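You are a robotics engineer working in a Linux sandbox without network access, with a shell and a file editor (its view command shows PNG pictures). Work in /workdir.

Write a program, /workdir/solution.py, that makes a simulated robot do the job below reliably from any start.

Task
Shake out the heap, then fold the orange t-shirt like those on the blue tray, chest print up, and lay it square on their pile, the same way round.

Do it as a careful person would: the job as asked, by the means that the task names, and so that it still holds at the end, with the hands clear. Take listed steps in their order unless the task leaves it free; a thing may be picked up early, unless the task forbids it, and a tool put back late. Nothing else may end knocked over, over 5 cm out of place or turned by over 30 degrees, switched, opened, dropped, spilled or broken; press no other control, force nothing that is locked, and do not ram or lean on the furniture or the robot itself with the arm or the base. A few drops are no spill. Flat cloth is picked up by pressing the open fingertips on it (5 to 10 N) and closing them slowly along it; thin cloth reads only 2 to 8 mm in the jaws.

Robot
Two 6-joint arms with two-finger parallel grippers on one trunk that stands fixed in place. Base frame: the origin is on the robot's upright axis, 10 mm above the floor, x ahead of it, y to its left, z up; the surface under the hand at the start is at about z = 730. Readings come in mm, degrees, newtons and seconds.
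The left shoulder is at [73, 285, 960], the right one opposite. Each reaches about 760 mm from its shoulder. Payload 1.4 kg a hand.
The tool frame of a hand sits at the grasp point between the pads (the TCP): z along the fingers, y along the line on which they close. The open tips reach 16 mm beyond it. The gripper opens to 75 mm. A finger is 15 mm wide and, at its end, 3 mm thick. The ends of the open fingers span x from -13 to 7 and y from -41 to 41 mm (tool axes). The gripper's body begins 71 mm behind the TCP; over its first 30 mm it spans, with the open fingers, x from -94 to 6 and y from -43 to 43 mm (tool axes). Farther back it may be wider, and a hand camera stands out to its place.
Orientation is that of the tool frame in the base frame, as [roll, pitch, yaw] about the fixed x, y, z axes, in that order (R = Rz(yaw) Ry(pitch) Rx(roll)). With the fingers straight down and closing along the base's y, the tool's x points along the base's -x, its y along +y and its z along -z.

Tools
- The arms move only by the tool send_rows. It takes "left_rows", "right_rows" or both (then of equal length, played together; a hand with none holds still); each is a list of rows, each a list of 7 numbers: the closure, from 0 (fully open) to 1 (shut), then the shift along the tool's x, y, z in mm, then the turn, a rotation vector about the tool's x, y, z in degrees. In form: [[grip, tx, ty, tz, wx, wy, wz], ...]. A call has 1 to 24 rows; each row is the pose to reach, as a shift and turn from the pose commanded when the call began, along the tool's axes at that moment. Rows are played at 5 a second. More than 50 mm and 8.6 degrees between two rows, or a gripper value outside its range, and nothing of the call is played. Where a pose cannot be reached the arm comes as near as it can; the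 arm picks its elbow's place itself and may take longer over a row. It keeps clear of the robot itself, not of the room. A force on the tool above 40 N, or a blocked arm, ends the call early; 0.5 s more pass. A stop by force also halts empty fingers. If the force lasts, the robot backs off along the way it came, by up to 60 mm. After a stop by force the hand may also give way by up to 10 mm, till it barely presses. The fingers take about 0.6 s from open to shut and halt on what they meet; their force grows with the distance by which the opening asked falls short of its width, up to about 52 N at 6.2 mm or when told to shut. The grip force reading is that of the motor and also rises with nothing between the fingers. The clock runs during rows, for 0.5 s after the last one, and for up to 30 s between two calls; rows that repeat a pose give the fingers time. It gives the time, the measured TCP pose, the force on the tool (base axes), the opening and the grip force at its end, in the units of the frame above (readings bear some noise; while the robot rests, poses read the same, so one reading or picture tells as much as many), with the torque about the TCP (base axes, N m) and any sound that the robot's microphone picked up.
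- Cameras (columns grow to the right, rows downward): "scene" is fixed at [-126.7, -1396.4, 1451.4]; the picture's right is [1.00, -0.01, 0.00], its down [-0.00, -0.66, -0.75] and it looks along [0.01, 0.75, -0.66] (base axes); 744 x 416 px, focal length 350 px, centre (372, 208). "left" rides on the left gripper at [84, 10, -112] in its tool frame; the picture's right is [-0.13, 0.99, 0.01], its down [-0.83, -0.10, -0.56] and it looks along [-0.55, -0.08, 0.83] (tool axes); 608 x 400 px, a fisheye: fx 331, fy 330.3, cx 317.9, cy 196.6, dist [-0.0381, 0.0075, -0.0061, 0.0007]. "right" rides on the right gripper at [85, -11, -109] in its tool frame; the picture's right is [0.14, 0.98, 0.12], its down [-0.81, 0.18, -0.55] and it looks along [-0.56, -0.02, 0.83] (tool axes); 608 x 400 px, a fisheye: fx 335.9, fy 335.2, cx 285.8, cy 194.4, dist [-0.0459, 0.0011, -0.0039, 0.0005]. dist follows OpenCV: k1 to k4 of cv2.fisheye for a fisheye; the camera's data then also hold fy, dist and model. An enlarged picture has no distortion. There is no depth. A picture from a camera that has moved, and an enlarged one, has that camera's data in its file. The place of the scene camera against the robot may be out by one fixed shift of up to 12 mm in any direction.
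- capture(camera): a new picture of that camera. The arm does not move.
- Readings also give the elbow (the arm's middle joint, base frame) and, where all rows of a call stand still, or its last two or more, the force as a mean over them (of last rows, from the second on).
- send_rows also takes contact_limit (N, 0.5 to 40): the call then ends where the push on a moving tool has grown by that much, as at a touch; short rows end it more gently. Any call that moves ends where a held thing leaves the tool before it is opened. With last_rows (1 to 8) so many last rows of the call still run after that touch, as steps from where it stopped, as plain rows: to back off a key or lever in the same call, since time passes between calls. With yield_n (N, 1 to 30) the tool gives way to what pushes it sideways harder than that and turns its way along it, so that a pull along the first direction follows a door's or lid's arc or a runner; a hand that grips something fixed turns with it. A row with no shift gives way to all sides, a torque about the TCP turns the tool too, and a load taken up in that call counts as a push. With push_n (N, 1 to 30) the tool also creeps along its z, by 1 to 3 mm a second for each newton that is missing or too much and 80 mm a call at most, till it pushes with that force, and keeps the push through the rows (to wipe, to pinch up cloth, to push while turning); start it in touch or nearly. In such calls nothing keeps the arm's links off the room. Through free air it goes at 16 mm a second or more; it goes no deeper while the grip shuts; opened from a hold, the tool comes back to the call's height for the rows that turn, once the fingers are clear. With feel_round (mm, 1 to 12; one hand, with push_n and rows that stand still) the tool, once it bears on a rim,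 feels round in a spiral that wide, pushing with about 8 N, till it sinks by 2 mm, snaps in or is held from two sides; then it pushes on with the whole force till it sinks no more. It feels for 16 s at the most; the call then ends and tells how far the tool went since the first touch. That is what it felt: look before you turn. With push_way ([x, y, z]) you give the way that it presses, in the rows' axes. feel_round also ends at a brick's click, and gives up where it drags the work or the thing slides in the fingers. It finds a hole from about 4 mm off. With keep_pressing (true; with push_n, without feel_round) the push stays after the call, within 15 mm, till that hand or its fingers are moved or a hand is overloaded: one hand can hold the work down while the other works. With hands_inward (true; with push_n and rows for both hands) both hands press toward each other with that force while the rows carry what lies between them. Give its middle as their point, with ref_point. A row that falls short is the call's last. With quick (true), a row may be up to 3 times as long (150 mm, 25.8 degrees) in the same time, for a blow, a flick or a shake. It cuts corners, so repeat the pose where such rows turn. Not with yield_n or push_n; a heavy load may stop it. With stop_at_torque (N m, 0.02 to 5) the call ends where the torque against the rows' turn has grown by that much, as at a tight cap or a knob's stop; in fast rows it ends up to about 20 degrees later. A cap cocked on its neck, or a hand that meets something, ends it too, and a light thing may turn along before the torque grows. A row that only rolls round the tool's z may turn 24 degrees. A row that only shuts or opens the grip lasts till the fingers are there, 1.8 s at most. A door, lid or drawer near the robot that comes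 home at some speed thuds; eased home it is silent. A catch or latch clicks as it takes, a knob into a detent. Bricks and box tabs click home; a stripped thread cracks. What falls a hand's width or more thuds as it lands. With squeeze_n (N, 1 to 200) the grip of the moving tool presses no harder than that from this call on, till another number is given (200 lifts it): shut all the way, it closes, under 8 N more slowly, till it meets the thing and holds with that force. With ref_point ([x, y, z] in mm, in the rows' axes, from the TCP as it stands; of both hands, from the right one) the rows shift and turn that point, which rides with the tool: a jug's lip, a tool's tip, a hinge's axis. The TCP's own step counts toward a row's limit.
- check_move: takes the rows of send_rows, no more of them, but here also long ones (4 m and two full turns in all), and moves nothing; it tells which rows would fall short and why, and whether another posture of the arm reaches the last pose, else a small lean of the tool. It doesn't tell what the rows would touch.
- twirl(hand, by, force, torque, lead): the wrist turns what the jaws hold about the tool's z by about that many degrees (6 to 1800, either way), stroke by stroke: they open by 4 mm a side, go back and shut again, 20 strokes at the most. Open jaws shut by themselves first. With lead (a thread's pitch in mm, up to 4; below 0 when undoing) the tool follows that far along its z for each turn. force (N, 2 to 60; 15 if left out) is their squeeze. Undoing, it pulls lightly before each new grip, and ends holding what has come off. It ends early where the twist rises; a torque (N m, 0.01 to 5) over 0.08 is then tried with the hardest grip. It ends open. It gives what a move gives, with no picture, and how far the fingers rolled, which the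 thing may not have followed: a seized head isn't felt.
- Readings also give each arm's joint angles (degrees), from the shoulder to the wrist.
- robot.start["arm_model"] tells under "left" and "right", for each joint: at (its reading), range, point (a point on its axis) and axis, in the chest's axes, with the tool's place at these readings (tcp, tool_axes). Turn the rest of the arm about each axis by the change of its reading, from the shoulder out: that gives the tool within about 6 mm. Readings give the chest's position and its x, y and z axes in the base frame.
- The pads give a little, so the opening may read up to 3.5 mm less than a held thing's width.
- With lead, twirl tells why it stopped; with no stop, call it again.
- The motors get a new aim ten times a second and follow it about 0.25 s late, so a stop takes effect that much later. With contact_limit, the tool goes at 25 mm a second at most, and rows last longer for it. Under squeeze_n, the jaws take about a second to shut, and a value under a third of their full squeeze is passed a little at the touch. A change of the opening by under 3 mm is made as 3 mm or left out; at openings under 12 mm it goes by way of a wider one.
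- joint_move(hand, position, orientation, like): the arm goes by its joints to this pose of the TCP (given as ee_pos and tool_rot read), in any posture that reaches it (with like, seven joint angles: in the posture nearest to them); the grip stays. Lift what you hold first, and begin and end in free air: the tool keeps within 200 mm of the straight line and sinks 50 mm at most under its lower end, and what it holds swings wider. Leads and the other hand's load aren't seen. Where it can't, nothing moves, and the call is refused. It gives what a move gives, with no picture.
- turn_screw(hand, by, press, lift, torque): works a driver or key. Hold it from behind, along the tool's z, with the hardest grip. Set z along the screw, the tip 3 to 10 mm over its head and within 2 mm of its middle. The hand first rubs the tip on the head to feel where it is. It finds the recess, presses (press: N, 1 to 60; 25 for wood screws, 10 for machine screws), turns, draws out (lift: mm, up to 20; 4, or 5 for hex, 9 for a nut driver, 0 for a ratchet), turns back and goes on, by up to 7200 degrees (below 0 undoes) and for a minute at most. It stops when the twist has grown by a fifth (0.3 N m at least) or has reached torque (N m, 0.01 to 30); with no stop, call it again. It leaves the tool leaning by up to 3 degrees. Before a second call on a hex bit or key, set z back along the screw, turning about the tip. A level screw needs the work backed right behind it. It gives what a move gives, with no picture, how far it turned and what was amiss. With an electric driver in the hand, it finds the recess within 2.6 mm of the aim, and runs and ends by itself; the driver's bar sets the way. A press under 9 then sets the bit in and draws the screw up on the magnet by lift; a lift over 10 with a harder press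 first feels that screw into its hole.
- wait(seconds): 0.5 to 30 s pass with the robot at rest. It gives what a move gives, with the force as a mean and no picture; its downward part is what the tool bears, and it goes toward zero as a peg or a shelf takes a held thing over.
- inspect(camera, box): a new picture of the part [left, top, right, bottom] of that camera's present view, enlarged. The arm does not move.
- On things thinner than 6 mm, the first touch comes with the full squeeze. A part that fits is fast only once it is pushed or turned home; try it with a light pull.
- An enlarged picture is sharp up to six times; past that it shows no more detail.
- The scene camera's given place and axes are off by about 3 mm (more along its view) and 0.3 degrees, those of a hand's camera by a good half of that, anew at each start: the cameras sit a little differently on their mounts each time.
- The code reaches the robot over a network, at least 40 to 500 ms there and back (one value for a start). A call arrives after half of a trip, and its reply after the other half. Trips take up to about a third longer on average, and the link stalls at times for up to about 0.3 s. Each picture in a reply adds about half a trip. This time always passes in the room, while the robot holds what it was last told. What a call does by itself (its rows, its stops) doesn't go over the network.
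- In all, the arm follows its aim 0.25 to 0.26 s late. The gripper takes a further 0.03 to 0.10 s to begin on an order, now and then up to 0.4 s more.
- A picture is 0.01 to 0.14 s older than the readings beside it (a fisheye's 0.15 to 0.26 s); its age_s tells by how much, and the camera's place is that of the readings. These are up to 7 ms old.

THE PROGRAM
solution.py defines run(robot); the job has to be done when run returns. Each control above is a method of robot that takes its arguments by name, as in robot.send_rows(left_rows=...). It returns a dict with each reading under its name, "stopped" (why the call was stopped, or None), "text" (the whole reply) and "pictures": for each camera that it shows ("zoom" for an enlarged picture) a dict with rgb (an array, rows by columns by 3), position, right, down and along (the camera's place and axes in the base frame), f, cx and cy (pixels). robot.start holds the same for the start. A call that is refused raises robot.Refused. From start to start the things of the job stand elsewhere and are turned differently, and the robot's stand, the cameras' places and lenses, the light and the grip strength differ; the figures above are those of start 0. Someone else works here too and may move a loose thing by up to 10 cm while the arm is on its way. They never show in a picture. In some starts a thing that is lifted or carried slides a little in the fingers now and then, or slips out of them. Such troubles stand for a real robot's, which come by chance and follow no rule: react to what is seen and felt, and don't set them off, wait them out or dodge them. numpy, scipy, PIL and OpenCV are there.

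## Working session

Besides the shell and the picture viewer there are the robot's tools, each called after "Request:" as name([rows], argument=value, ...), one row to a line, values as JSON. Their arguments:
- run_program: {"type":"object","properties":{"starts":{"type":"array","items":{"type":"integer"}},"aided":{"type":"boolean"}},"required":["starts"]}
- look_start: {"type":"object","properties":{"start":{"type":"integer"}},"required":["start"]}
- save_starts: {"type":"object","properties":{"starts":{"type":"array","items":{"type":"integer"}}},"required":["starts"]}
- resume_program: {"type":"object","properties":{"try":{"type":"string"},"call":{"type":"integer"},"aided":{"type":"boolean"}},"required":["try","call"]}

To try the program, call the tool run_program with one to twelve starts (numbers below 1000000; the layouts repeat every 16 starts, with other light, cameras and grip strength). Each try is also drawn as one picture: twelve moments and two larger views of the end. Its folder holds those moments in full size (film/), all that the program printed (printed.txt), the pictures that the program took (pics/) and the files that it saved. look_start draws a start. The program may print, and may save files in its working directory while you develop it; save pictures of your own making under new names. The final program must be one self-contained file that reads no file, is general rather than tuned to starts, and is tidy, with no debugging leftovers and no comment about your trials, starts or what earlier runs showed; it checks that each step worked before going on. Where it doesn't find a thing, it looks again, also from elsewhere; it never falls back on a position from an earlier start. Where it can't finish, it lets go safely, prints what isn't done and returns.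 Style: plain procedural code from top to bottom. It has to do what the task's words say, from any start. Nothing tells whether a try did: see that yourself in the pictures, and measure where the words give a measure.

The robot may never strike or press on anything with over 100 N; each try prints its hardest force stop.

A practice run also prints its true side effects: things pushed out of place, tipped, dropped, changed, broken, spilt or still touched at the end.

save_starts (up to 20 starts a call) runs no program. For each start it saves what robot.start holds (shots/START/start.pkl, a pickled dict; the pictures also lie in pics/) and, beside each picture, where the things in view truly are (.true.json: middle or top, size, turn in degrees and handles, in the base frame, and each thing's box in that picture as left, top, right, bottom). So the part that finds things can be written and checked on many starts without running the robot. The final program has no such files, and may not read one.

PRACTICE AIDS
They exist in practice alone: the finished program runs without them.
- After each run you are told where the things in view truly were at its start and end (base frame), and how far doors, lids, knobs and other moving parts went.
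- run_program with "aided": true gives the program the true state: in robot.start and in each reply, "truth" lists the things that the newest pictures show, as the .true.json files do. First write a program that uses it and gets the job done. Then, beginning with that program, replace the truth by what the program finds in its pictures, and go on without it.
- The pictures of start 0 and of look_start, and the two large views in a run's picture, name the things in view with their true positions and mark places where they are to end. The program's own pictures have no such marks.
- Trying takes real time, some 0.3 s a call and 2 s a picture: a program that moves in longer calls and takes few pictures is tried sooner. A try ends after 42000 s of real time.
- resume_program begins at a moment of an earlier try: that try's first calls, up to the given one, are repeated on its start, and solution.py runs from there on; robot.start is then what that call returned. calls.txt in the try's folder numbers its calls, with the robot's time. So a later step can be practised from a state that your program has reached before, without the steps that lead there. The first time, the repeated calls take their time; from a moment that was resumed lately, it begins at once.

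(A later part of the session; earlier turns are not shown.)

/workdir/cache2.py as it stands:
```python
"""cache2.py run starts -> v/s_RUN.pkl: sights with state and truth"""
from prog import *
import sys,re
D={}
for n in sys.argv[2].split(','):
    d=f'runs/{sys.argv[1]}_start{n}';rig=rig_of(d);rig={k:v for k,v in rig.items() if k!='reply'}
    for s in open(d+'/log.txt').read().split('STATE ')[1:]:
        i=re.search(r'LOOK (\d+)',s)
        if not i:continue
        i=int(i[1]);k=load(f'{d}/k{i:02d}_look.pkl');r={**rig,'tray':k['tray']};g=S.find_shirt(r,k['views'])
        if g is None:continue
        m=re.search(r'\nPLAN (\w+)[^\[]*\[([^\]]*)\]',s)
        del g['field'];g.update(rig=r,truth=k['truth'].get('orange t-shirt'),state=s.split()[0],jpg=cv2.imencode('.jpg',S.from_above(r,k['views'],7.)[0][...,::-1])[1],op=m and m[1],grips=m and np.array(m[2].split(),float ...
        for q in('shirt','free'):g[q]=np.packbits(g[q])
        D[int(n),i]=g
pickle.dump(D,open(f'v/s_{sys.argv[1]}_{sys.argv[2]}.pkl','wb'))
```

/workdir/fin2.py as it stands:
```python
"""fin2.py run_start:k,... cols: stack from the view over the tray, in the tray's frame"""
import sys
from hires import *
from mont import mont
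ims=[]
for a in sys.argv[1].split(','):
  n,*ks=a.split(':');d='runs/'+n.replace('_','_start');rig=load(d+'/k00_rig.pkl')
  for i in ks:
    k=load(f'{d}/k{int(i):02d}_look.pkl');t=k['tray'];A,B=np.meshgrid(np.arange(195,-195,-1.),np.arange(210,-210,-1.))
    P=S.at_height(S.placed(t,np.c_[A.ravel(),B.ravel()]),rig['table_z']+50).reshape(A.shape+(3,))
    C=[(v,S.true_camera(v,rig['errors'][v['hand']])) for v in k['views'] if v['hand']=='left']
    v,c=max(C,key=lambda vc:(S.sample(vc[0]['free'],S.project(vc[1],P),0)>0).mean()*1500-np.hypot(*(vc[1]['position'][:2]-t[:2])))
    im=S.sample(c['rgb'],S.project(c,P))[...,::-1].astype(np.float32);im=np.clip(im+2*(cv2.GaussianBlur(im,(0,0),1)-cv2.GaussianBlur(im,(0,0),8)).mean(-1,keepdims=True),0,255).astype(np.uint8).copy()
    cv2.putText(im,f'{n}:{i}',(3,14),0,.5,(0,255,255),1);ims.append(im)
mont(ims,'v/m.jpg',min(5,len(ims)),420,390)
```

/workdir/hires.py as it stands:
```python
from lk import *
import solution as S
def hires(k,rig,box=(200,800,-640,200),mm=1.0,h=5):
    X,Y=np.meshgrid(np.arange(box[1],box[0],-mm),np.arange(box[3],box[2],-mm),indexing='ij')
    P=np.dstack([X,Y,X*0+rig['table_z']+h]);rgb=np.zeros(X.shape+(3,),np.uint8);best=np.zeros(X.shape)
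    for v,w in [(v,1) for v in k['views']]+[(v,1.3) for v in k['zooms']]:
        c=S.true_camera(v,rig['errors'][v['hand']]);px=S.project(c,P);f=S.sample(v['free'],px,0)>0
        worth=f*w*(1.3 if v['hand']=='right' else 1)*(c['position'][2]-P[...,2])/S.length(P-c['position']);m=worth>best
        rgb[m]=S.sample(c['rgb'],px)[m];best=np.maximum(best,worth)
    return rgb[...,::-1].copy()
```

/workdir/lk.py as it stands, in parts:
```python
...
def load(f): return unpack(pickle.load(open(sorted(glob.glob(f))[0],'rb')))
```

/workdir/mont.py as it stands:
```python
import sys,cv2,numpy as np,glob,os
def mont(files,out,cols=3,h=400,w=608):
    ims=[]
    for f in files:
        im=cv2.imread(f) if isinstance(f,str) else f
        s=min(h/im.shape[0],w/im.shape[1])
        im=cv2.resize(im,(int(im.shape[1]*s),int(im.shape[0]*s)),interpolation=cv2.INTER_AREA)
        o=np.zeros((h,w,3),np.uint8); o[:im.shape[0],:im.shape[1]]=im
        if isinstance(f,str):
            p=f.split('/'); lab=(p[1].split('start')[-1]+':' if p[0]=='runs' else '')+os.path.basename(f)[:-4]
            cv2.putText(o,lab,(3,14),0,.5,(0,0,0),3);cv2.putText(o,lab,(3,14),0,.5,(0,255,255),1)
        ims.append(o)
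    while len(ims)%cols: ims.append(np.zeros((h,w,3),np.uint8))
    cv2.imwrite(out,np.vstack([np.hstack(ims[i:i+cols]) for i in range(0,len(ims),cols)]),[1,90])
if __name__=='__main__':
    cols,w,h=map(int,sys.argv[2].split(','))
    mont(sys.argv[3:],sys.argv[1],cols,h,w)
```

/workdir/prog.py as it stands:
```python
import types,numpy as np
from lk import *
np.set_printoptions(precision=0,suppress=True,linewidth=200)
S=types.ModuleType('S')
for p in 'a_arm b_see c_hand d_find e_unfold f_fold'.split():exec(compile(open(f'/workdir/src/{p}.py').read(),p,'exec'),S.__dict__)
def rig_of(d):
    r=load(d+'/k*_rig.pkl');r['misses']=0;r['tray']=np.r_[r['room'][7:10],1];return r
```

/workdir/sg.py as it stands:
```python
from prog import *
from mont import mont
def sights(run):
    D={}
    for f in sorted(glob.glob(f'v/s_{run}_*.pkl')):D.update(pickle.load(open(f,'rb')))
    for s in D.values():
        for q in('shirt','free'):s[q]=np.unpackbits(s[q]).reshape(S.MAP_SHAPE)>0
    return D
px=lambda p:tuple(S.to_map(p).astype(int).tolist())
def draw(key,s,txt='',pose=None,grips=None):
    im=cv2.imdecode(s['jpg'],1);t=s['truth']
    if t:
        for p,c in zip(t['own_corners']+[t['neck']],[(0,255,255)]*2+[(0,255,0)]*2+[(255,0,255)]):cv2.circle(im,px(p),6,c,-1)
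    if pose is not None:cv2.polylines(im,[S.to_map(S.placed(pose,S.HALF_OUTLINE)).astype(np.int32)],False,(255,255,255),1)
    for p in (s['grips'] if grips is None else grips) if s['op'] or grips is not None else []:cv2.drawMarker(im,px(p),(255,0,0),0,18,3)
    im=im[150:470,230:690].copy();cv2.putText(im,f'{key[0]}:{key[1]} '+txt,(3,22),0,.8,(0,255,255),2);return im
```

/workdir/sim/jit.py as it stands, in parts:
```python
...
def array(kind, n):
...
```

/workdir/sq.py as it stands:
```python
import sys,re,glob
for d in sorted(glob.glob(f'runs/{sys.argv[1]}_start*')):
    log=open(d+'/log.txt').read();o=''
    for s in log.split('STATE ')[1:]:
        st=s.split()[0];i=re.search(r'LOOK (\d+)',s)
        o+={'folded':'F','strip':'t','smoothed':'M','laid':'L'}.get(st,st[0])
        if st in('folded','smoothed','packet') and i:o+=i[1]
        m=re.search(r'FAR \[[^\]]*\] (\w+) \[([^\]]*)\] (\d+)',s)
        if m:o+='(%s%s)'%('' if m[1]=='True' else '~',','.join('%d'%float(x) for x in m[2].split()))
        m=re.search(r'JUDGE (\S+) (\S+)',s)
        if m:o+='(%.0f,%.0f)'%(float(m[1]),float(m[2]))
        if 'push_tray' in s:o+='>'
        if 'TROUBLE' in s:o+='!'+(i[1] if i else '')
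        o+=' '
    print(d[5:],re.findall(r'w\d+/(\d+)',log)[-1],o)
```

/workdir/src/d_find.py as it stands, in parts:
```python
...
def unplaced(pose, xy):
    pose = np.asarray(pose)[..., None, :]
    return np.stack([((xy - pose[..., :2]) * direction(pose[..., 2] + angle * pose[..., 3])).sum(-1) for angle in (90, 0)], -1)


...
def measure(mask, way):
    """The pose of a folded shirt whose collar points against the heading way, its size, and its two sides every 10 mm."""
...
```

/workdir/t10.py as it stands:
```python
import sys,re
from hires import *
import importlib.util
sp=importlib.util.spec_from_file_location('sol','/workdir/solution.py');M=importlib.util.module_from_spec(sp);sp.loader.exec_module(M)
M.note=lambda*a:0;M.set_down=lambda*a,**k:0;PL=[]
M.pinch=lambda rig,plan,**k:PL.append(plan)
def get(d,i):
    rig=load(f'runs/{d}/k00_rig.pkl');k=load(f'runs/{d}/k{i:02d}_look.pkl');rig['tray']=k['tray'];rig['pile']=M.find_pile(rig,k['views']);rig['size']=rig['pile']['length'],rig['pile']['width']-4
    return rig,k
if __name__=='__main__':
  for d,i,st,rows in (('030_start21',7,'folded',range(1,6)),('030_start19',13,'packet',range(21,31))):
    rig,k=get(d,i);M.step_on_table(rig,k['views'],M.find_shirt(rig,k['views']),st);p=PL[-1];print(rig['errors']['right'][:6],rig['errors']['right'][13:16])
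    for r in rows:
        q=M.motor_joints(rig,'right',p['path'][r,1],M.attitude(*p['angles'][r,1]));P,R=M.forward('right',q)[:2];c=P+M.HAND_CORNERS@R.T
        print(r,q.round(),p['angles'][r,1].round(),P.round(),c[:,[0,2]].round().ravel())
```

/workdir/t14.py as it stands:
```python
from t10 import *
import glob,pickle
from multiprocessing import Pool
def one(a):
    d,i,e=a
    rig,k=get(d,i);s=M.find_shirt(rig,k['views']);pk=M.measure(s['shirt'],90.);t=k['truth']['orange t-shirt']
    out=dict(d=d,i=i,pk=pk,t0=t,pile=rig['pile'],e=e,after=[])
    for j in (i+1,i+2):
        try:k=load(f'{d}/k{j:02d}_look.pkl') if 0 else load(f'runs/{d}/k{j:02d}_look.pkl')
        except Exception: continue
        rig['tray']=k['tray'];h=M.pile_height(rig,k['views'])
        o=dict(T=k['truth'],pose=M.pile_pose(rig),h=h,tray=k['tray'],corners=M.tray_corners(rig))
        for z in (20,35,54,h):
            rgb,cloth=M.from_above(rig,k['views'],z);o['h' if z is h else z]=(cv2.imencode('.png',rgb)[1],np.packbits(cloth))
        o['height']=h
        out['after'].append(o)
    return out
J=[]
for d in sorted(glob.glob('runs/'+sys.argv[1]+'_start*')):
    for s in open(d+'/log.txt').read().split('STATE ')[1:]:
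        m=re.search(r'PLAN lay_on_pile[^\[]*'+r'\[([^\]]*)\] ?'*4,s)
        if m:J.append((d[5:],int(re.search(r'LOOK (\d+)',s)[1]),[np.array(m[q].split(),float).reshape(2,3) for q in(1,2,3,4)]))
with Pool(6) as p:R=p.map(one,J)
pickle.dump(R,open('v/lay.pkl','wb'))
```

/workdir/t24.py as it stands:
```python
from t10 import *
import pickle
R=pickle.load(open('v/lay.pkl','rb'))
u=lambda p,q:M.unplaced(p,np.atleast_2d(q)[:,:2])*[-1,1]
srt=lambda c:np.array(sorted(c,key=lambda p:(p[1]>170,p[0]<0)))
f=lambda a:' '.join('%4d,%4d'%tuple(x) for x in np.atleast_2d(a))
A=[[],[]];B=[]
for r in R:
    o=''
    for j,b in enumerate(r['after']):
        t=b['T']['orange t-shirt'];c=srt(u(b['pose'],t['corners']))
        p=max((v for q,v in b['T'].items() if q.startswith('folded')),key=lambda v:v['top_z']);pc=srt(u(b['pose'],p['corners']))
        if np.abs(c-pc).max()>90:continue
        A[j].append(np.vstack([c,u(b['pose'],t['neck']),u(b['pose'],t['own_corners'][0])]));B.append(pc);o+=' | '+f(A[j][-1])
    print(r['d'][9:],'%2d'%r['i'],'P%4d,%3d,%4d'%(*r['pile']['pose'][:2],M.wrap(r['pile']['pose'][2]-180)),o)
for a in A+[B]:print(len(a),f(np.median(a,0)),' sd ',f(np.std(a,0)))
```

```bash
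cd /workdir && export OMP_NUM_THREADS=1 && python3 sq.py 034; for d in runs/034_*; do echo $d; grep -h SQUARE $d/log.txt | cut -c1-70; done
```

```text
034_start50 14176 h b s b s s F7(145,228) s s s r b s b s s b s b s b s s s s s b s s b s s s s F35(152,153) t t p38> p39 L(-14,34) M41(-1,35) b> b b s b s b s s b s s s s F56(122,140) t t p59> p60 L(8,33) M62(24,49)!62 M63(31,64) b> b b b s b s s s b s s s s s> 
034_start52 9487 h b b s s s s F8(131,138) t t p11> p12 L(-11,27) M14(-2,29) b> b b s b b s b b b s b b s b b b s b s s b b b s b s b s b s s F47(125,146) t t p50> p51 L(-18,27) M53(-16,24)> 
034_start53 5570 h b b s b s b b b b s b s b b s b s s F20(142,125) t t p23> p24 L(12,19) M26(6,14)> 
034_start54 13942 h b s b s b b s s b s s s s s s F17(138,149) t s F20(141,137) t t p23> p24 L(-16,27) M26(5,30) b> b b b s b s!33 s s F36(135,149) t t p39> p40 L(-30,37) M42(-12,33) b> b b b s b s s F51(~142,111) s F53(132,135) t t p56 b s b s s s F63(128,136) t t p66> p67 L(-35,52) b> b b s b s b s b s s s F81(127,127) t t p84> p85 L(-10,24) M87(-2,33)> 
034_start55 3955 h b b s b s b s b s b s s F14(123,140) t t p17> p18 L(-3,16) M20(3,20)> 
034_start56 3053 h b s b s s s s F9(139,139) t t p12> p13 L(22,26) M15(15,21)> 
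034_start58 14183 h b b s b s s b s b s b s s s F16(131,128) t t p19> p20 L(-12,38) M22(-1,42) b> b b s b b b s s b s b s s s b s s b s b s b s s s F49(134,138) t t p52> p53!53 p54(19,33) M55(21,43) b> b b s b b b s b s s F67(135,126) t t p70> p71 L(22,32) M73(20,33) b> b b s s F79(120,136) t t> 
034_start60 13029 h b s s b s s F8(138,143) t t p11> p12 L(15,23) M14(18,25) b> b b s b s b s b s b b s b s s s F32(136,146) t t p35> p36 L(20,27) M38(26,32) b> b b s b s s s s F48(~15,198) s F50(136,157) s F52(137,153) t t p55> p56 L(5,27) M58(13,42) b> b b s b s s s F67(139,134) t t p70> p71 L(-7,19) M73(-2,20)> 
034_start61 14224 h b b s s s b s s s F11(136,131) t t p14> p15 L(-7,22) M17(-2,41) b> b b s s F23(138,146) t t p26> p27> p28 L(-27,32) M30(-29,37) b> b b s F35(~85,134) s F37(134,148) t t p40> p41 L(-13,30) M43(-13,36) b> b b s s s F50(128,138) t t p53> p54 L(14,29) M56(9,31) b> b b s b s b s b b s b s s b s s F74(~132,187) s F76(~135,96) s F78(123,124) t t p81 b s b b b s b> 
034_start62 14221 h b b s b s s F8(152,142) t t p11> p12 L(1,34) M14(3,26) b b b b b s b s s s s s b s s s b s s s b s s s F39(134,123) t t p42 L(-46,55) b b s s s b s s s s F54(122,131) t t p57!57 p58 L(-23,45) M60(-8,46) b b b s b s b b s b s s s F74(148,136) t t p77> 
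034_start63 4991 h b s b s s F7(~99,199) s s b s b s b s s F17(139,151) t t p20> p21 L(-4,15) M23(-1,24)> 
034_start67 7915 h b s b s b s b s b b b s b b s b s b s b s s s F25(135,142) t t!27 t p29> p30 L(10,34) M32(5,34) b> b b s s F38(134,143) t t p41> p42 L(2,31) M44(-0,24)> 
runs/034_start50
SQUARE [34.5 17.8 15.2 27.8] [22.3  1.1] -0.2 807 816 [43.7  8. ] [44.
SQUARE [31.7 23.  10.6 19.9] [27.   3.7] 2.3 764 816 [44.5  7.6] [44.7
SQUARE [ 8.7  8.  -1.3 21.8] [11.8 32.5] 3.5 763 813 [43.6  8.2] [45.9
SQUARE [11.2 25.  -3.2 21.1] [31.1 37.8] 5.3 833 813 [45.8  8.8] [45.9
SQUARE [10.9 25.4 -4.  22.8] [37.9 42.9] 7.9 690 813 [41.3  9.1] [45.9
runs/034_start52
SQUARE [27.   6.1 17.8 16.3] [ 13.7 -14.9] 2.3 972 978 [39.1  9.7] [44
SQUARE [29.  20.3 14.5 10.2] [ 19.2 -15.5] 2.2 999 978 [43.9  9. ] [44
SQUARE [24.5  6.9 18.8 26.9] [ -8.6 -20.7] -1.7 982 1023 [40.9  9.5] [
SQUARE [23.8  6.2 16.7 20.6] [  1.2 -12.5] -0.8 1015 1023 [44.6  9.1] 
runs/034_start53
SQUARE [ 6.3 15.   3.8 18.8] [3.6 8.5] 2.0 989 949 [42.8  9.1] [44.9  
SQUARE [ 7.6 12.  -0.2 14.2] [ 1.7 10.3] 1.1 959 949 [43.4  8.8] [44.9
runs/034_start54
SQUARE [26.7 16.5 17.5 24.6] [  0.6 -14.9] -3.1 906 933 [41.6  9.5] [4
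SQUARE [29.9 25.8  6.6 15.2] [  3.8 -13.7] 3.5 815 933 [43.   7.6] [44
SQUARE [31.8  7.8  8.1 16.1] [-13.4  -4.3] -4.6 939 959 [42.   9.6] [4
SQUARE [32.8 10.6  1.8 11.9] [-5.8  0. ] 2.4 895 959 [44.1  8.2] [45.3
SQUARE [52.5  7.6 -1.2 19.8] [8.1 7. ] 0.4 953 955 [42.2  8.9] [45.7  
SQUARE [19.9 10.  -1.7 23.9] [8.7 7.7] -0.7 911 945 [41.9  8.6] [45.3 
SQUARE [21.   9.8 -5.1 18.1] [23.4  9.7] 2.8 912 945 [43.3  8.4] [45.3
runs/034_start55
SQUARE [15.8 10.3 -0.1 14. ] [7.4 8.4] 0.8 955 931 [42.8  8.8] [43.7  
SQUARE [20.3 14.5 -2.3 14.6] [8.3 8.1] 3.2 963 931 [44.5  8.8] [43.7  
runs/034_start56
SQUARE [ 5.  20.4 -3.1 21. ] [12.3 13.3] 4.0 989 981 [42.2  9.4] [44.8
SQUARE [ 8.2 19.1 -4.  15.9] [12.1 12.5] 2.8 1002 981 [45.1  8.9] [44.
runs/034_start58
SQUARE [37.8 16.5  8.2 24.1] [21.3  0.1] 2.1 972 968 [41.6  9.1] [43.8
SQUARE [36.2 19.9  6.6 19.9] [24.8  2.8] 5.0 998 968 [44.8  9.5] [43.8
SQUARE [12.5 16.  11.8 16. ] [11.1 -6. ] 6.5 930 1001 [40.1 10.1] [45.
SQUARE [11.4 21.5 10.4 12.2] [24.4 -5.3] 5.4 948 1001 [44.3  9.5] [45.
SQUARE [10.2 22.   4.7 17.4] [15.1  7.4] 5.0 891 992 [39.   9.5] [45.3
SQUARE [11.8 21.1  0.4 17.4] [16.   9.4] 5.2 961 992 [43.4  9.5] [45.3
runs/034_start60
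SQUARE [ 5.6 23.  11.6 12.8] [ 8.9 -9. ] 0.5 855 876 [42.1  8.4] [45.3
SQUARE [ 8.1 25.4  5.2 11.3] [10.3 -2.3] 1.8 861 876 [43.8  8.5] [45.3
SQUARE [ 2.7 27.5 16.   7.2] [ 15.4 -10.9] 0.1 893 879 [43.5  8.8] [46
SQUARE [ 2.5 28.5 13.6  4.5] [17.4 -8.7] 2.3 851 879 [43.7  8.2] [46.1
SQUARE [11.4 26.8 20.9  8.5] [32.7 -5.2] -3.0 896 870 [43.  9.] [46.2 
SQUARE [11.  26.9 13.4  7.7] [41.8 -0.3] -0.1 847 870 [43.4  7.9] [46.
SQUARE [ 4.5  7.  16.5 18.6] [12.6 -2.7] -3.8 867 865 [42.4  9.2] [45.
SQUARE [10.4 10.1 12.  20.3] [18.2  2.3] -0.6 883 865 [43.8  8.4] [45.
runs/034_start61
SQUARE [14.4  8.3 22.1 17.1] [ 24.6 -16.2] -1.0 848 990 [37.6  8.8] [4
SQUARE [24.2 13.8 18.6  7.7] [ 33.1 -16.8] 2.4 895 990 [42.6  8.4] [44
SQUARE [25.7  6.7 24.4 32.1] [  8.6 -19.3] -4.8 925 1007 [38.   9.9] [
SQUARE [37.4  6.7 18.7 25.5] [  4.6 -18.8] -1.9 954 1007 [43.9  8.8] [
SQUARE [27.4 26.9 30.4 11.4] [ 29.9 -27.3] -5.0 817 1005 [34.3  9.7] [
SQUARE [33.2 20.3 35.8  5.3] [ 27.8 -25.8] -1.1 914 1005 [44.4  8.2] [
SQUARE [ 4.4  7.7 26.9 20.8] [ 14.2 -18.3] 4.5 909 1006 [37.8  9.8] [4
SQUARE [ 8.9  7.8 25.  14.7] [ 16.9 -16. ] 4.2 985 1006 [44.2  9.5] [4
runs/034_start62
SQUARE [23.2 21.8  1.5 33.8] [ 6.7 17.1] 1.1 695 692 [45.   8.1] [45.4
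SQUARE [24.1 22.2 -0.3 25.6] [13.6 14.5] 1.7 697 692 [44.7  7.9] [45.4
SQUARE [43.4  7.2 -2.6 37.4] [ 7.2 29.8] -7.1 643 702 [42.8  9.9] [46.
SQUARE [45.4 14.4  0.  18.8] [16.6  5.4] 0.8 606 686 [45.1  7.5] [45.9
SQUARE [45.9 21.3 -2.5 20.2] [24.4 19.3] 4.7 658 686 [45.5  7.9] [45.9
runs/034_start63
SQUARE [15.5  7.3 14.9  9.3] [ 4.7 -6.4] 0.9 898 900 [43.2  8.7] [45.4
SQUARE [23.8 11.7 14.3  3.1] [ 6.2 -6.5] 3.4 838 900 [46.1  8. ] [45.4
runs/034_start67
SQUARE [ 9.2  8.2  7.7 29.3] [19.6  7.7] 4.2 795 830 [40.9  8.9] [45.3
SQUARE [17.3  8.9  5.3 18. ] [17.2  3.3] 4.8 810 830 [44.7  8.6] [45.3
SQUARE [ 9.8  7.6  6.3 30.6] [2.5 2.2] 1.7 842 849 [42.3  8.4] [46.5  
SQUARE [14.3  6.9  5.3 24. ] [6.  1.7] 2.3 843 849 [44.5  8.1] [46.5  
```

```bash
cd /workdir && export OMP_NUM_THREADS=1 && cp v/lay.pkl v/lay033.pkl && sed -i 's/with Pool(6) as p:R=p.map(one,J)/R=list(map(one,J))/' t14.py && timeout 570 python3 t14.py 034 && cp v/lay.pkl v/lay034.pkl && python3 t24.py
```

```text
50 39 P 602,284,   3  |  131,  17 -142,  28  137, 342 -124, 354   11,  -1  143,  50 |  144,  33 -139,  30  141, 342 -131, 355   12,   5  147,  52
50 60 P 615,283,   4  |  150,  25 -117,  14  127, 351 -121, 340  -18,  28   87,  20 |  154,  30 -123,  15  128, 349 -140, 352  -31,  35   89,  24
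52 12 P 653,190, -14  |  152,  17 -125,   5  115, 352 -125, 323    9,  -3  125,  60 |  154,  21 -120,   8  124, 339 -150, 329   11,   0  128,  64
52 51 P 629,206, -14  |  161,  14 -107,   9  124, 354 -105, 321   35,  -5  101,  57 |  160,  23 -109,  12  125, 351 -129, 332   35,   0  103,  58
53 24 P 663,167, -11  |  125,  23 -131,  40  133, 345 -125, 348   13,  19   84,  16 |  136,  34 -145,  57  127, 349 -136, 350   16,  20   88,  18
54 24 P 655,270,  -4  |  161,  33 -136,   0  117, 356 -130, 326    6,   0  126,  50 |  161,  31 -118,   4  130, 330 -146, 321    9,  10  126,  51
54 40 P 659,258,  -3  |  163,  28 -126,  17  124, 347 -139, 321   20,   4   99,  22 |  160,  28 -122,  18  128, 334 -139, 338   18,  12   98,  24
54 67 P 649,266,  -1  |  197,  49 -144,  32  116, 351 -137, 329   -3,  15  185,  53
54 85 P 653,270,  -1  |  153,  40 -127,  28  121, 350 -122, 326    5,  16  143,  43 |  149,  41 -125,  30  122, 349 -138, 339    4,  18  149,  45
55 18 P 693,172, -17  |  145,  30 -140,  35  131, 349 -125, 332    2,  17  128,  29 |  147,  32 -136,  32  133, 343 -136, 343    5,  19  132,  31
56 13 P 593,260,  -7  |  128,  29 -148,  42  118, 346 -127, 330  -17,  22   94,  30 |  134,  29 -139,  38  117, 345 -137, 349   -7,  24  102,  33
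58 20 P 640,229,  -5  |  130,  17 -145,  26  129, 359 -126, 338  -10,   7  163,  73 |  127,  18 -153,  34  130, 357 -142, 344  -11,  11  169,  73
58 53 P 657,224,  -3  |  118,   6 -147,  27  127, 341 -121, 337  -30,   2   75,  46 |  119,   8 -146,  19  124, 341 -143, 336  -29,   3   76,  47
58 71 P 648,229,  -5  |  127,  18 -154,  36  136, 342 -118, 336  -15,   7  128,  50 |  127,  20 -149,  35  141, 342 -132, 345  -12,  12  131,  50
60 12 P 672,236,  -6  |  131,  10 -147,  27  124, 342 -137, 329    0,   6   91,  24 |  130,  16 -148,  33  119, 344 -136, 341    5,  10   97,  27
60 36 P 678,227,  -6  |  131,  11 -163,  34  116, 342 -146, 317    4,  -1   70,  33 |  130,  14 -162,  34  110, 340 -152, 327    6,   1   74,  33
60 56 P 679,222,  -4  |  127,  18 -128,   7  123, 331 -145, 321    5, -12  120,  17 |  128,  25 -125,  13  122, 333 -147, 332    7,  -4  121,  19
60 71 P 674,218,  -6  |  135,  23 -129,  11  115, 353 -130, 330   17,  -3  101,  59 |  136,  27 -126,  14  124, 344 -140, 340   18,   3  106,  61
61 15 P 633,242, -11  |  125,  10 -129,   6  121, 341 -126, 328    9, -16  122,  61 |  135,  13 -127,   5  132, 326 -138, 339   16,  -9  135,  65
61 28 P 593,229,  -6  |  146,  16 -107,   0  145, 347 -114, 324   35, -18  140, 101 |  165,  22 -101,   3  149, 349 -133, 331   41, -10  148,  99
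61 41 P 615,272,  -5  |   97, -24 -124, -14  140, 333 -131, 309   24, -34  140,  53 |  130,   0 -120,  -5  142, 337 -147, 316   39, -27  154,  57
61 54 P 621,259,  -6  |  117,  -4 -135,   7  124, 328 -105, 338  -14, -12  104,  47 |  117,  -4 -132,   7  130, 325 -121, 338  -11, -10  109,  44
62 12 P 661,224, -10  |  151,  39 -155,  53  141, 351 -132, 353    4,  33  124,  47 |  153,  40 -150,  47  135, 349 -143, 354    9,  33  127,  48
62 42 P 662,225,  -9  |  160,  55 -136,  48  121, 373 -127, 335   38,  33  156,  57
62 57 P 662,224,  -9  |  174,  32 -139,  32  137, 347 -118, 329  -20,  28  174,  32
62 58 P 661,226,  -9  |  172,  30 -140,  32  137, 346 -119, 328  -22,  27  172,  30 |  179,  37 -150,  47  137, 349 -140, 339  -25,  40  179,  37
62 77 P 663,224,  -9  |  136,  22 -153,  51  143, 349 -132, 360   -2,  20  119,  69 |  136,  22 -153,  51  143, 349 -132, 360   -2,  20  119,  69
63 21 P 627,257,  -2  |  144,  13 -125,  18  138, 346 -130, 323    8,   1  101,  52 |  151,  16 -115,  20  142, 344 -139, 329   15,   6  109,  55
67 30 P 615,206, -14  |  141,  33 -126,  32  133, 359 -111, 351   -3,  15  101,  84 |  142,  30 -130,  39  134, 356 -132, 332   -1,  17  105,  83
67 42 P 612,214, -11  |  135,  22 -111,  26  131, 359 -125, 346   12,  14   90,  60 |  136,  22 -109,  32  144, 344 -134, 350   10,  18   92,  60
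29  136,  22 -135,  27  127, 347 -126, 330    5,   6  120,  50  sd    19,  15   14,  16    8,   8    9,  12   16,  16   28,  19
28  139,  24 -131,  30  130, 344 -138, 339    6,  11  120,  49  sd    15,  10   15,  15    9,   7    7,  10   18,  15   28,  19
57  148,  32 -114,   9  140, 325 -135, 346  sd     7,   7   12,  11   11,  11    2,   2
```

```bash
cd /workdir && export OMP_NUM_THREADS=1 && python3 fin2.py 034_50:41:62,034_52:14:53,034_53:26,034_54:26:42:87,034_55:20,034_56:15,034_58:22:55:73,034_60:14:38:58:73,034_61:17:30:43
```

```text
(no output)
```

View /workdir/v/m.jpg

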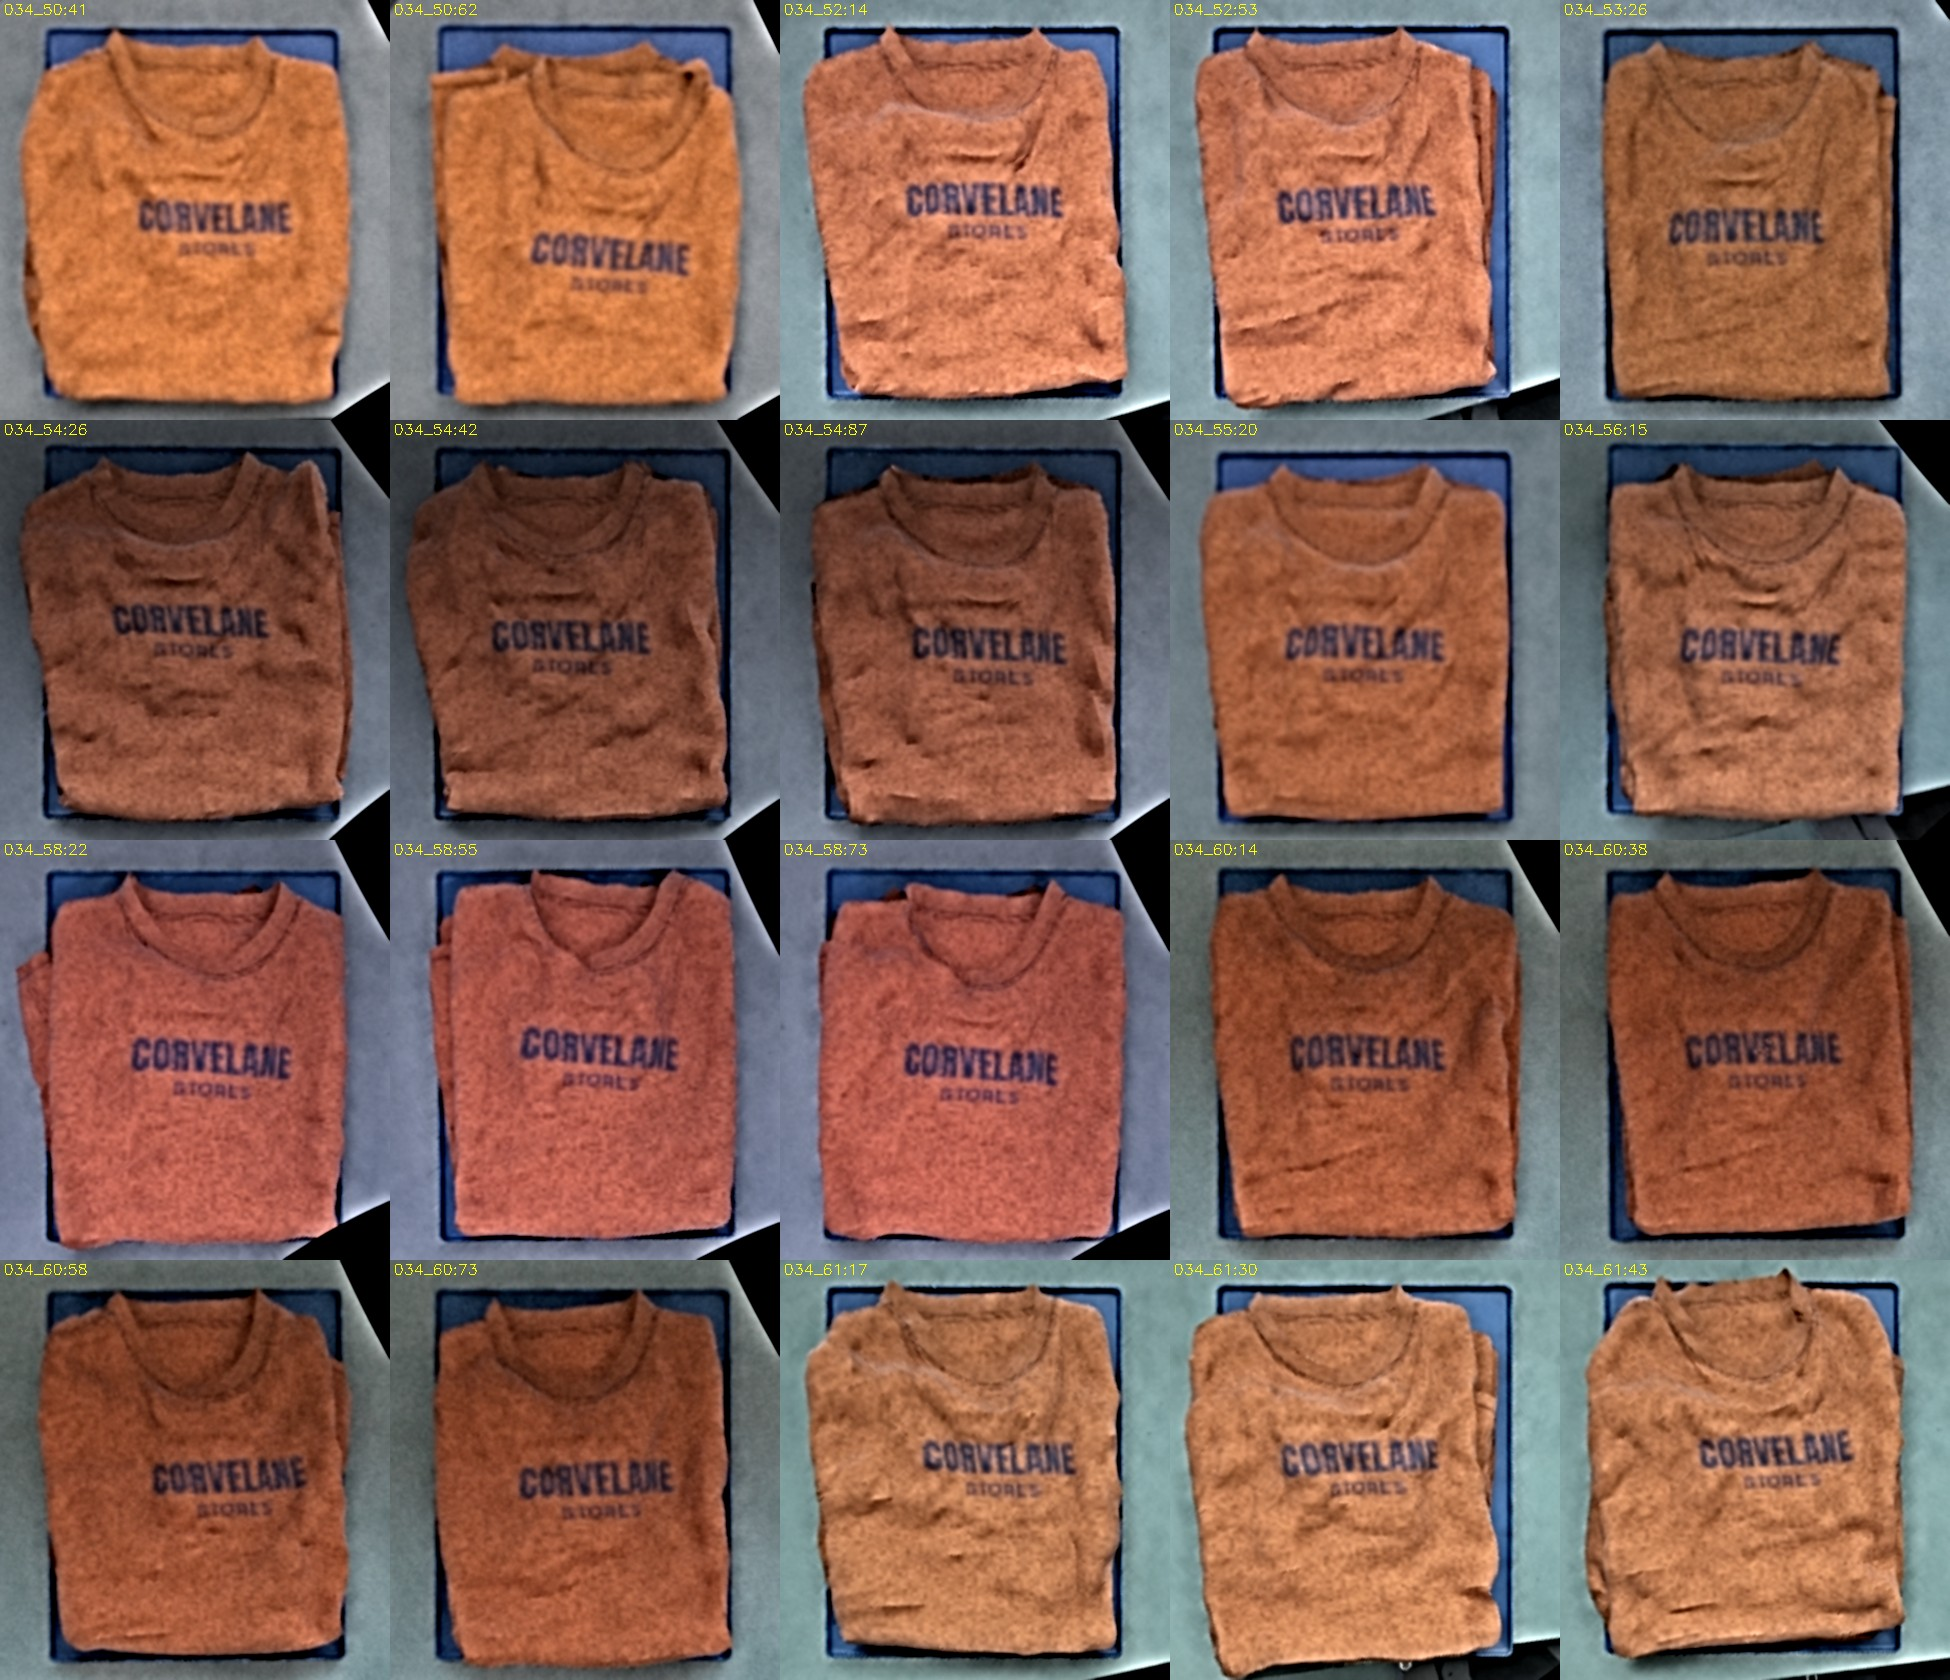

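```bash
cd /workdir && export OMP_NUM_THREADS=1 && (timeout 570 python3 cache2.py 034 50,52,53,54,55,56,58,60,61,62,63,67; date) 2>&1 | tail -3
```

```text
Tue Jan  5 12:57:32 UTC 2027
```

```bash
cd /workdir && export OMP_NUM_THREADS=1 && ls -la v/s_034* && cat > t27.py <<'E'
from sg import *
import pickle
f=lambda a:' '.join('%4d,%3d'%tuple(x) for x in np.atleast_2d(a))
for run in('033','034'):
    D=sights(run)
    for r in pickle.load(open(f'v/lay{run}.pkl','rb')):
        n=int(r['d'][9:]);i=r['i'];o=''
        j=i
        while D.get((n,j),{}).get('state')!='folded' and j>0:j-=1
        js=[j+1,max(q for q in range(j,i) if D.get((n,q),{}).get('state')=='strip'),i]
        for q in js:
            s=D[n,q];m=S.measure(s['shirt'],90.);t=s['truth']
            P=S.unplaced(m['pose'],np.array(t['own_corners'][:2]+[t['neck']])[:,:2])
            o+=' |w%d %d/%d L%d '%(m['width'],np.diff(m['sides'][:,1],axis=0)[0],np.diff(m['sides'][:,-1],axis=0)[0],m['length'])+(f(P[:2]) if q==i else '%4d %4d'%tuple(P[:2,0]))+' n%3d'%P[2,0]
        b=r['after'][-1];t=b['T']['orange t-shirt'];P=S.unplaced(b['pose'],np.array(t['own_corners'][:2]+[t['neck']])[:,:2])*[-1,1]
        if abs(P).max()>250:b=r['after'][0];t=b['T']['orange t-shirt'];P=S.unplaced(b['pose'],np.array(t['own_corners'][:2]+[t['neck']])[:,:2])*[-1,1]
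        print(n,'%2d'%i,o,'||',f(P))
E
python3 t27.py
```

```text
-rw-r--r-- 1 agent agent 110397836 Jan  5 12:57 v/s_034_50,52,53,54,55,56,58,60,61,62,63,67.pkl
30 12  |w263 263/247 L674   26  -50 n  3 |w263 261/251 L669   20  -51 n  5 |w271 265/280 L330   26,  6  -38, -3 n  7 ||  135, 38  -32, 37    2, 35
32 18  |w262 266/256 L665   52  -61 n  6 |w262 258/261 L657   61  -60 n 13 |w268 262/274 L346   28, 48  -62, 33 n  8 ||   79, 49  -64, 48    5,  6
36 14  |w270 264/258 L662   43  -46 n -6 |w268 261/260 L659   39  -49 n -3 |w271 269/288 L330   33, 11  -65, 23 n -2 ||  127, 33  -64, 36   13, -1
36 35  |w272 267/274 L663   35  -52 n  6 |w268 259/267 L659   44  -52 n  5 |w274 272/285 L337   46, 17  -60, 15 n  4 ||  152, 51  -71, 43    0,  5
36 51  |w259 258/250 L657   28  -41 n  0 |w258 237/242 L653   32  -44 n  2 |w266 258/272 L341   40, 41  -41, 33 n -3 ||  130, 77  -45, 45   15,  0
36 67  |w266 262/266 L662   34  -52 n  6 |w265 253/265 L660   49  -50 n  4 |w282 281/289 L335   51, 16  -67, 27 n -4 ||  131, 44  -77, 43   24, -2
40 19  |w267 266/255 L665   43  -34 n 20 |w265 260/260 L664   50  -38 n 19 |w276 277/277 L336   55, 10  -34, 22 n 13 ||  134, 40  -35, 61   16, 13
40 66  |w274 264/267 L663   60  -51 n 12 |w269 253/262 L660   65  -49 n 10 |w278 274/282 L339   70, 26  -42, 30 n  4 ||  110, 60  -70, 45   26,  1
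41 19  |w264 268/260 L675   45  -46 n  8 |w263 266/257 L667   46  -50 n  5 |w266 266/272 L334   51,  0  -51, 20 n  9 ||  119, 19  -68, 37    6,  8
41 36  |w264 262/251 L675   40  -29 n 12 |w264 256/239 L664   43  -31 n 10 |w265 264/276 L331   52,  7  -31, 16 n 13 ||  134, 36  -63, 39   14, 13
42 14  |w270 270/264 L659   58  -45 n  7 |w272 268/265 L659   79  -41 n  9 |w275 273/281 L333   64, 11  -39, 13 n  7 ||  150, 48  -55, 34   11,  4
42 37  |w272 272/266 L651   73  -63 n  4 |w272 259/242 L650   88  -52 n 12 |w278 266/287 L344  100, 37  -36, 44 n 12 ||  139, 93  -90, 57   18, -1
42 82  |w278 278/276 L652   92  -83 n 19 |w278 275/272 L651  110  -79 n 25 |w290 283/294 L330   97,  2  -85, 39 n 16 ||  109, 58 -121, 75   46,  1
43 11  |w258 262/242 L663   26  -42 n  1 |w259 255/249 L663   62  -45 n  2 |w262 263/263 L331   38,  9  -66, 11 n  2 ||  126, 51  -50, 44   18, 11
44 12  |w272 268/250 L668   37  -61 n  6 |w269 262/259 L669   41  -67 n  9 |w269 265/271 L333   34,  6  -99, 27 n 12 ||   80, 83 -122, 49  -37, -8
44 31  |w268 270/270 L668   51  -37 n 10 |w268 264/264 L667   61  -36 n 11 |w266 265/278 L336   58,  1  -52, 21 n 11 ||  130, 35  -71, 27   28, 11
46 17  |w268 263/267 L667   43  -53 n  3 |w265 254/258 L663   58  -52 n  8 |w271 269/272 L331   47, -1  -63, -3 n 18 ||  148, 25  -64, 16   30, 10
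46 32  |w264 268/256 L661   32  -61 n 10 |w266 261/254 L661   48  -60 n 15 |w276 267/279 L332   41,  7  -59, 40 n 12 ||  108, 44  -94, 49   38, 11
49 16  |w264 264/260 L667   32  -45 n  2 |w265 264/264 L663   30  -47 n  1 |w267 266/279 L329   21,  7  -84, -1 n  3 ||  111, 32  -58, 34   14,  9
51 17  |w268 271/258 L673   24  -52 n  5 |w266 264/260 L666   25  -53 n  6 |w276 280/274 L342   31, 34  -48, 25 n  0 ||  181, 97  -30, 64   -4, 11
51 31  |w266 266/256 L674   33  -48 n  3 |w264 258/258 L669   37  -51 n  5 |w268 267/274 L341   39, 28  -57, 36 n  8 ||  120, 59  -63, 60   25,  8
51 63  |w272 268/272 L670   24  -59 n  9 |w269 259/267 L667   39  -59 n  5 |w273 275/283 L341   29, 27  -67, 19 n  2 ||  123, 59  -44, 65    5, 16
50 39  |w277 275/269 L664   83  -96 n 18 |w279 270/283 L660  108  -99 n 21 |w292 295/286 L338   93, 16 -117, 38 n 10 ||  147, 52 -115, 72   12,  5
50 60  |w270 266/273 L676   37  -50 n -2 |w268 253/265 L675   44  -48 n -5 |w272 264/278 L343   38,  7  -70, -2 n -1 ||   89, 24  -52, 39  -31, 35
52 12  |w266 266/254 L657   51  -35 n  7 |w263 257/260 L656   69  -36 n  9 |w270 262/276 L342   73, 34  -35, 36 n 10 ||  128, 64  -45, 60   11,  0
52 51  |w261 260/250 L656   49  -58 n  1 |w262 253/259 L657   64  -58 n  6 |w268 265/280 L334   55, 32  -80, 43 n  5 ||  103, 58  -59, 68   35,  0
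53 24  |w266 255/269 L670   56  -42 n 20 |w264 249/268 L668   60  -44 n 21 |w276 271/279 L334   64, -2  -74, 28 n 22 ||   88, 18  -62, 58   16, 20
54 24  |w274 274/256 L667   35  -68 n  7 |w267 269/251 L663   38  -64 n  8 |w272 272/280 L343   38, 38  -80, 19 n 10 ||  126, 51 -111, 50    9, 10
54 40  |w272 269/267 L668   25  -78 n  7 |w267 265/264 L662   44  -74 n  7 |w280 274/287 L333   33,  8  -90,  6 n  8 ||   98, 24  -92, 43   18, 12
54 67  |w268 268/262 L669   40  -46 n  7 |w267 255/268 L667   51  -49 n  9 |w271 268/280 L336   52,  1  -51,  4 n  9 ||  185, 53  -79, 31   -3, 15
54 85  |w259 256/255 L669   41  -58 n 11 |w256 252/257 L664   52  -57 n 11 |w264 258/266 L334   55,  1  -64, 10 n  9 ||  149, 45  -68, 53    4, 18
55 18  |w274 265/270 L670   26  -51 n  0 |w269 256/274 L672   50  -54 n  5 |w280 276/282 L333   46,  1  -73, 13 n  9 ||  132, 31  -56, 52    5, 19
56 13  |w267 268/252 L671   41  -46 n  9 |w261 259/255 L662   26  -49 n 11 |w271 275/272 L327   38,  0  -46, -3 n  7 ||  102, 33  -71, 42   -7, 24
58 20  |w270 270/264 L665   49  -35 n  5 |w271 265/248 L659   50  -36 n  5 |w274 270/289 L338   59, 31  -33, 32 n 10 ||  169, 73  -49, 60  -11, 11
58 53  |w268 268/258 L657   20  -47 n  4 |w268 264/246 L656   22  -47 n  1 |w267 267/278 L337   22, 36  -42, 25 n  5 ||   76, 47  -85, 43  -29,  3
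58 71  |w274 274/256 L663   35  -46 n  6 |w272 268/246 L663   40  -47 n  4 |w281 270/289 L332   48, 24  -33, 12 n  5 ||  131, 50  -94, 43  -12, 12
60 12  |w276 278/258 L672   42  -52 n  8 |w275 272/261 L671   56  -49 n  7 |w292 285/292 L332   45, 13  -64, 23 n 18 ||   97, 27  -94, 53    5, 10
60 36  |w272 274/266 L671   35  -42 n 11 |w272 267/265 L665   54  -44 n 12 |w280 276/284 L332   49, 13  -61, 24 n 14 ||   74, 33 -103, 23    6,  1
60 56  |w270 270/288 L672   96  -92 n 17 |w274 257/278 L666  112  -92 n 17 |w286 279/289 L338  101,  5 -114, 43 n 14 ||  121, 19 -126, 61    7, -4
60 71  |w270 274/270 L671   68  -67 n 18 |w269 261/268 L667   73  -67 n 17 |w283 277/278 L340   78, 18  -79, 40 n 24 ||  106, 61  -84, 69   18,  3
61 15  |w262 270/256 L653   90  -71 n 14 |w264 267/263 L656  111  -75 n 18 |w284 290/268 L337  108, 57  -73, 47 n  4 ||  135, 65  -74, 86   16, -9
61 28  |w270 274/246 L647   66  -78 n 14 |w274 260/265 L654  105  -84 n 18 |w282 274/279 L343   99, 50  -82, 50 n 14 ||  148, 99 -101, 86   41,-10
61 41  |w268 262/250 L649   92 -106 n  9 |w273 261/262 L650  103 -106 n 14 |w289 283/289 L338  104, 91  -91, 55 n 11 ||  154, 57 -124, 60   39,-27
61 54  |w260 262/254 L658   39  -41 n  4 |w262 252/267 L652   63  -50 n  7 |w270 270/266 L340   75, 27  -48, 48 n  3 ||  109, 44  -66, 72  -11,-10
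62 12  |w283 283/276 L670   59  -56 n  9 |w288 284/282 L673   82  -58 n  7 |w291 292/310 L339   76, -1  -61, 30 n  9 ||  127, 48  -70, 74    9, 33
62 42  |w266 268/256 L674   66  -87 n 10 |w267 265/257 L672   75  -89 n  8 |w280 274/287 L336   73,  1 -102, 34 n  3 ||  156, 57  -74, 54   38, 33
62 57  |w270 266/256 L669   42  -84 n-11 |w270 257/246 L667   50  -82 n -5 |w281 275/289 L335   56, 24  -89,  0 n-11 ||  174, 32 -134, 42  -20, 28
62 58  |w270 266/256 L669   42  -84 n-11 |w270 257/246 L667   50  -82 n -5 |w283 276/291 L332   53, 19  -97,  1 n-14 ||  179, 37 -141, 40  -25, 40
62 77  |w282 280/282 L670   74  -65 n 19 |w285 266/277 L669   86  -69 n 16 |w293 293/315 L333   79,  2  -86, 29 n 20 ||  119, 69  -88, 70   -2, 20
63 21  |w278 274/254 L669   45  -50 n  6 |w279 271/269 L662   71  -55 n 12 |w278 278/288 L333   72, 13  -74, 25 n  9 ||  109, 55  -80, 39   15,  6
67 30  |w274 272/273 L665   57  -68 n  5 |w272 272/270 L663   77  -64 n 11 |w282 278/279 L337   73, 28  -60, 33 n  8 ||  105, 83  -55, 65   -1, 17
67 42  |w272 272/266 L665   45  -57 n  6 |w273 262/268 L655   68  -58 n 11 |w271 265/279 L341   45, 32  -60, 43 n  8 ||   92, 60  -83, 98   10, 18
```

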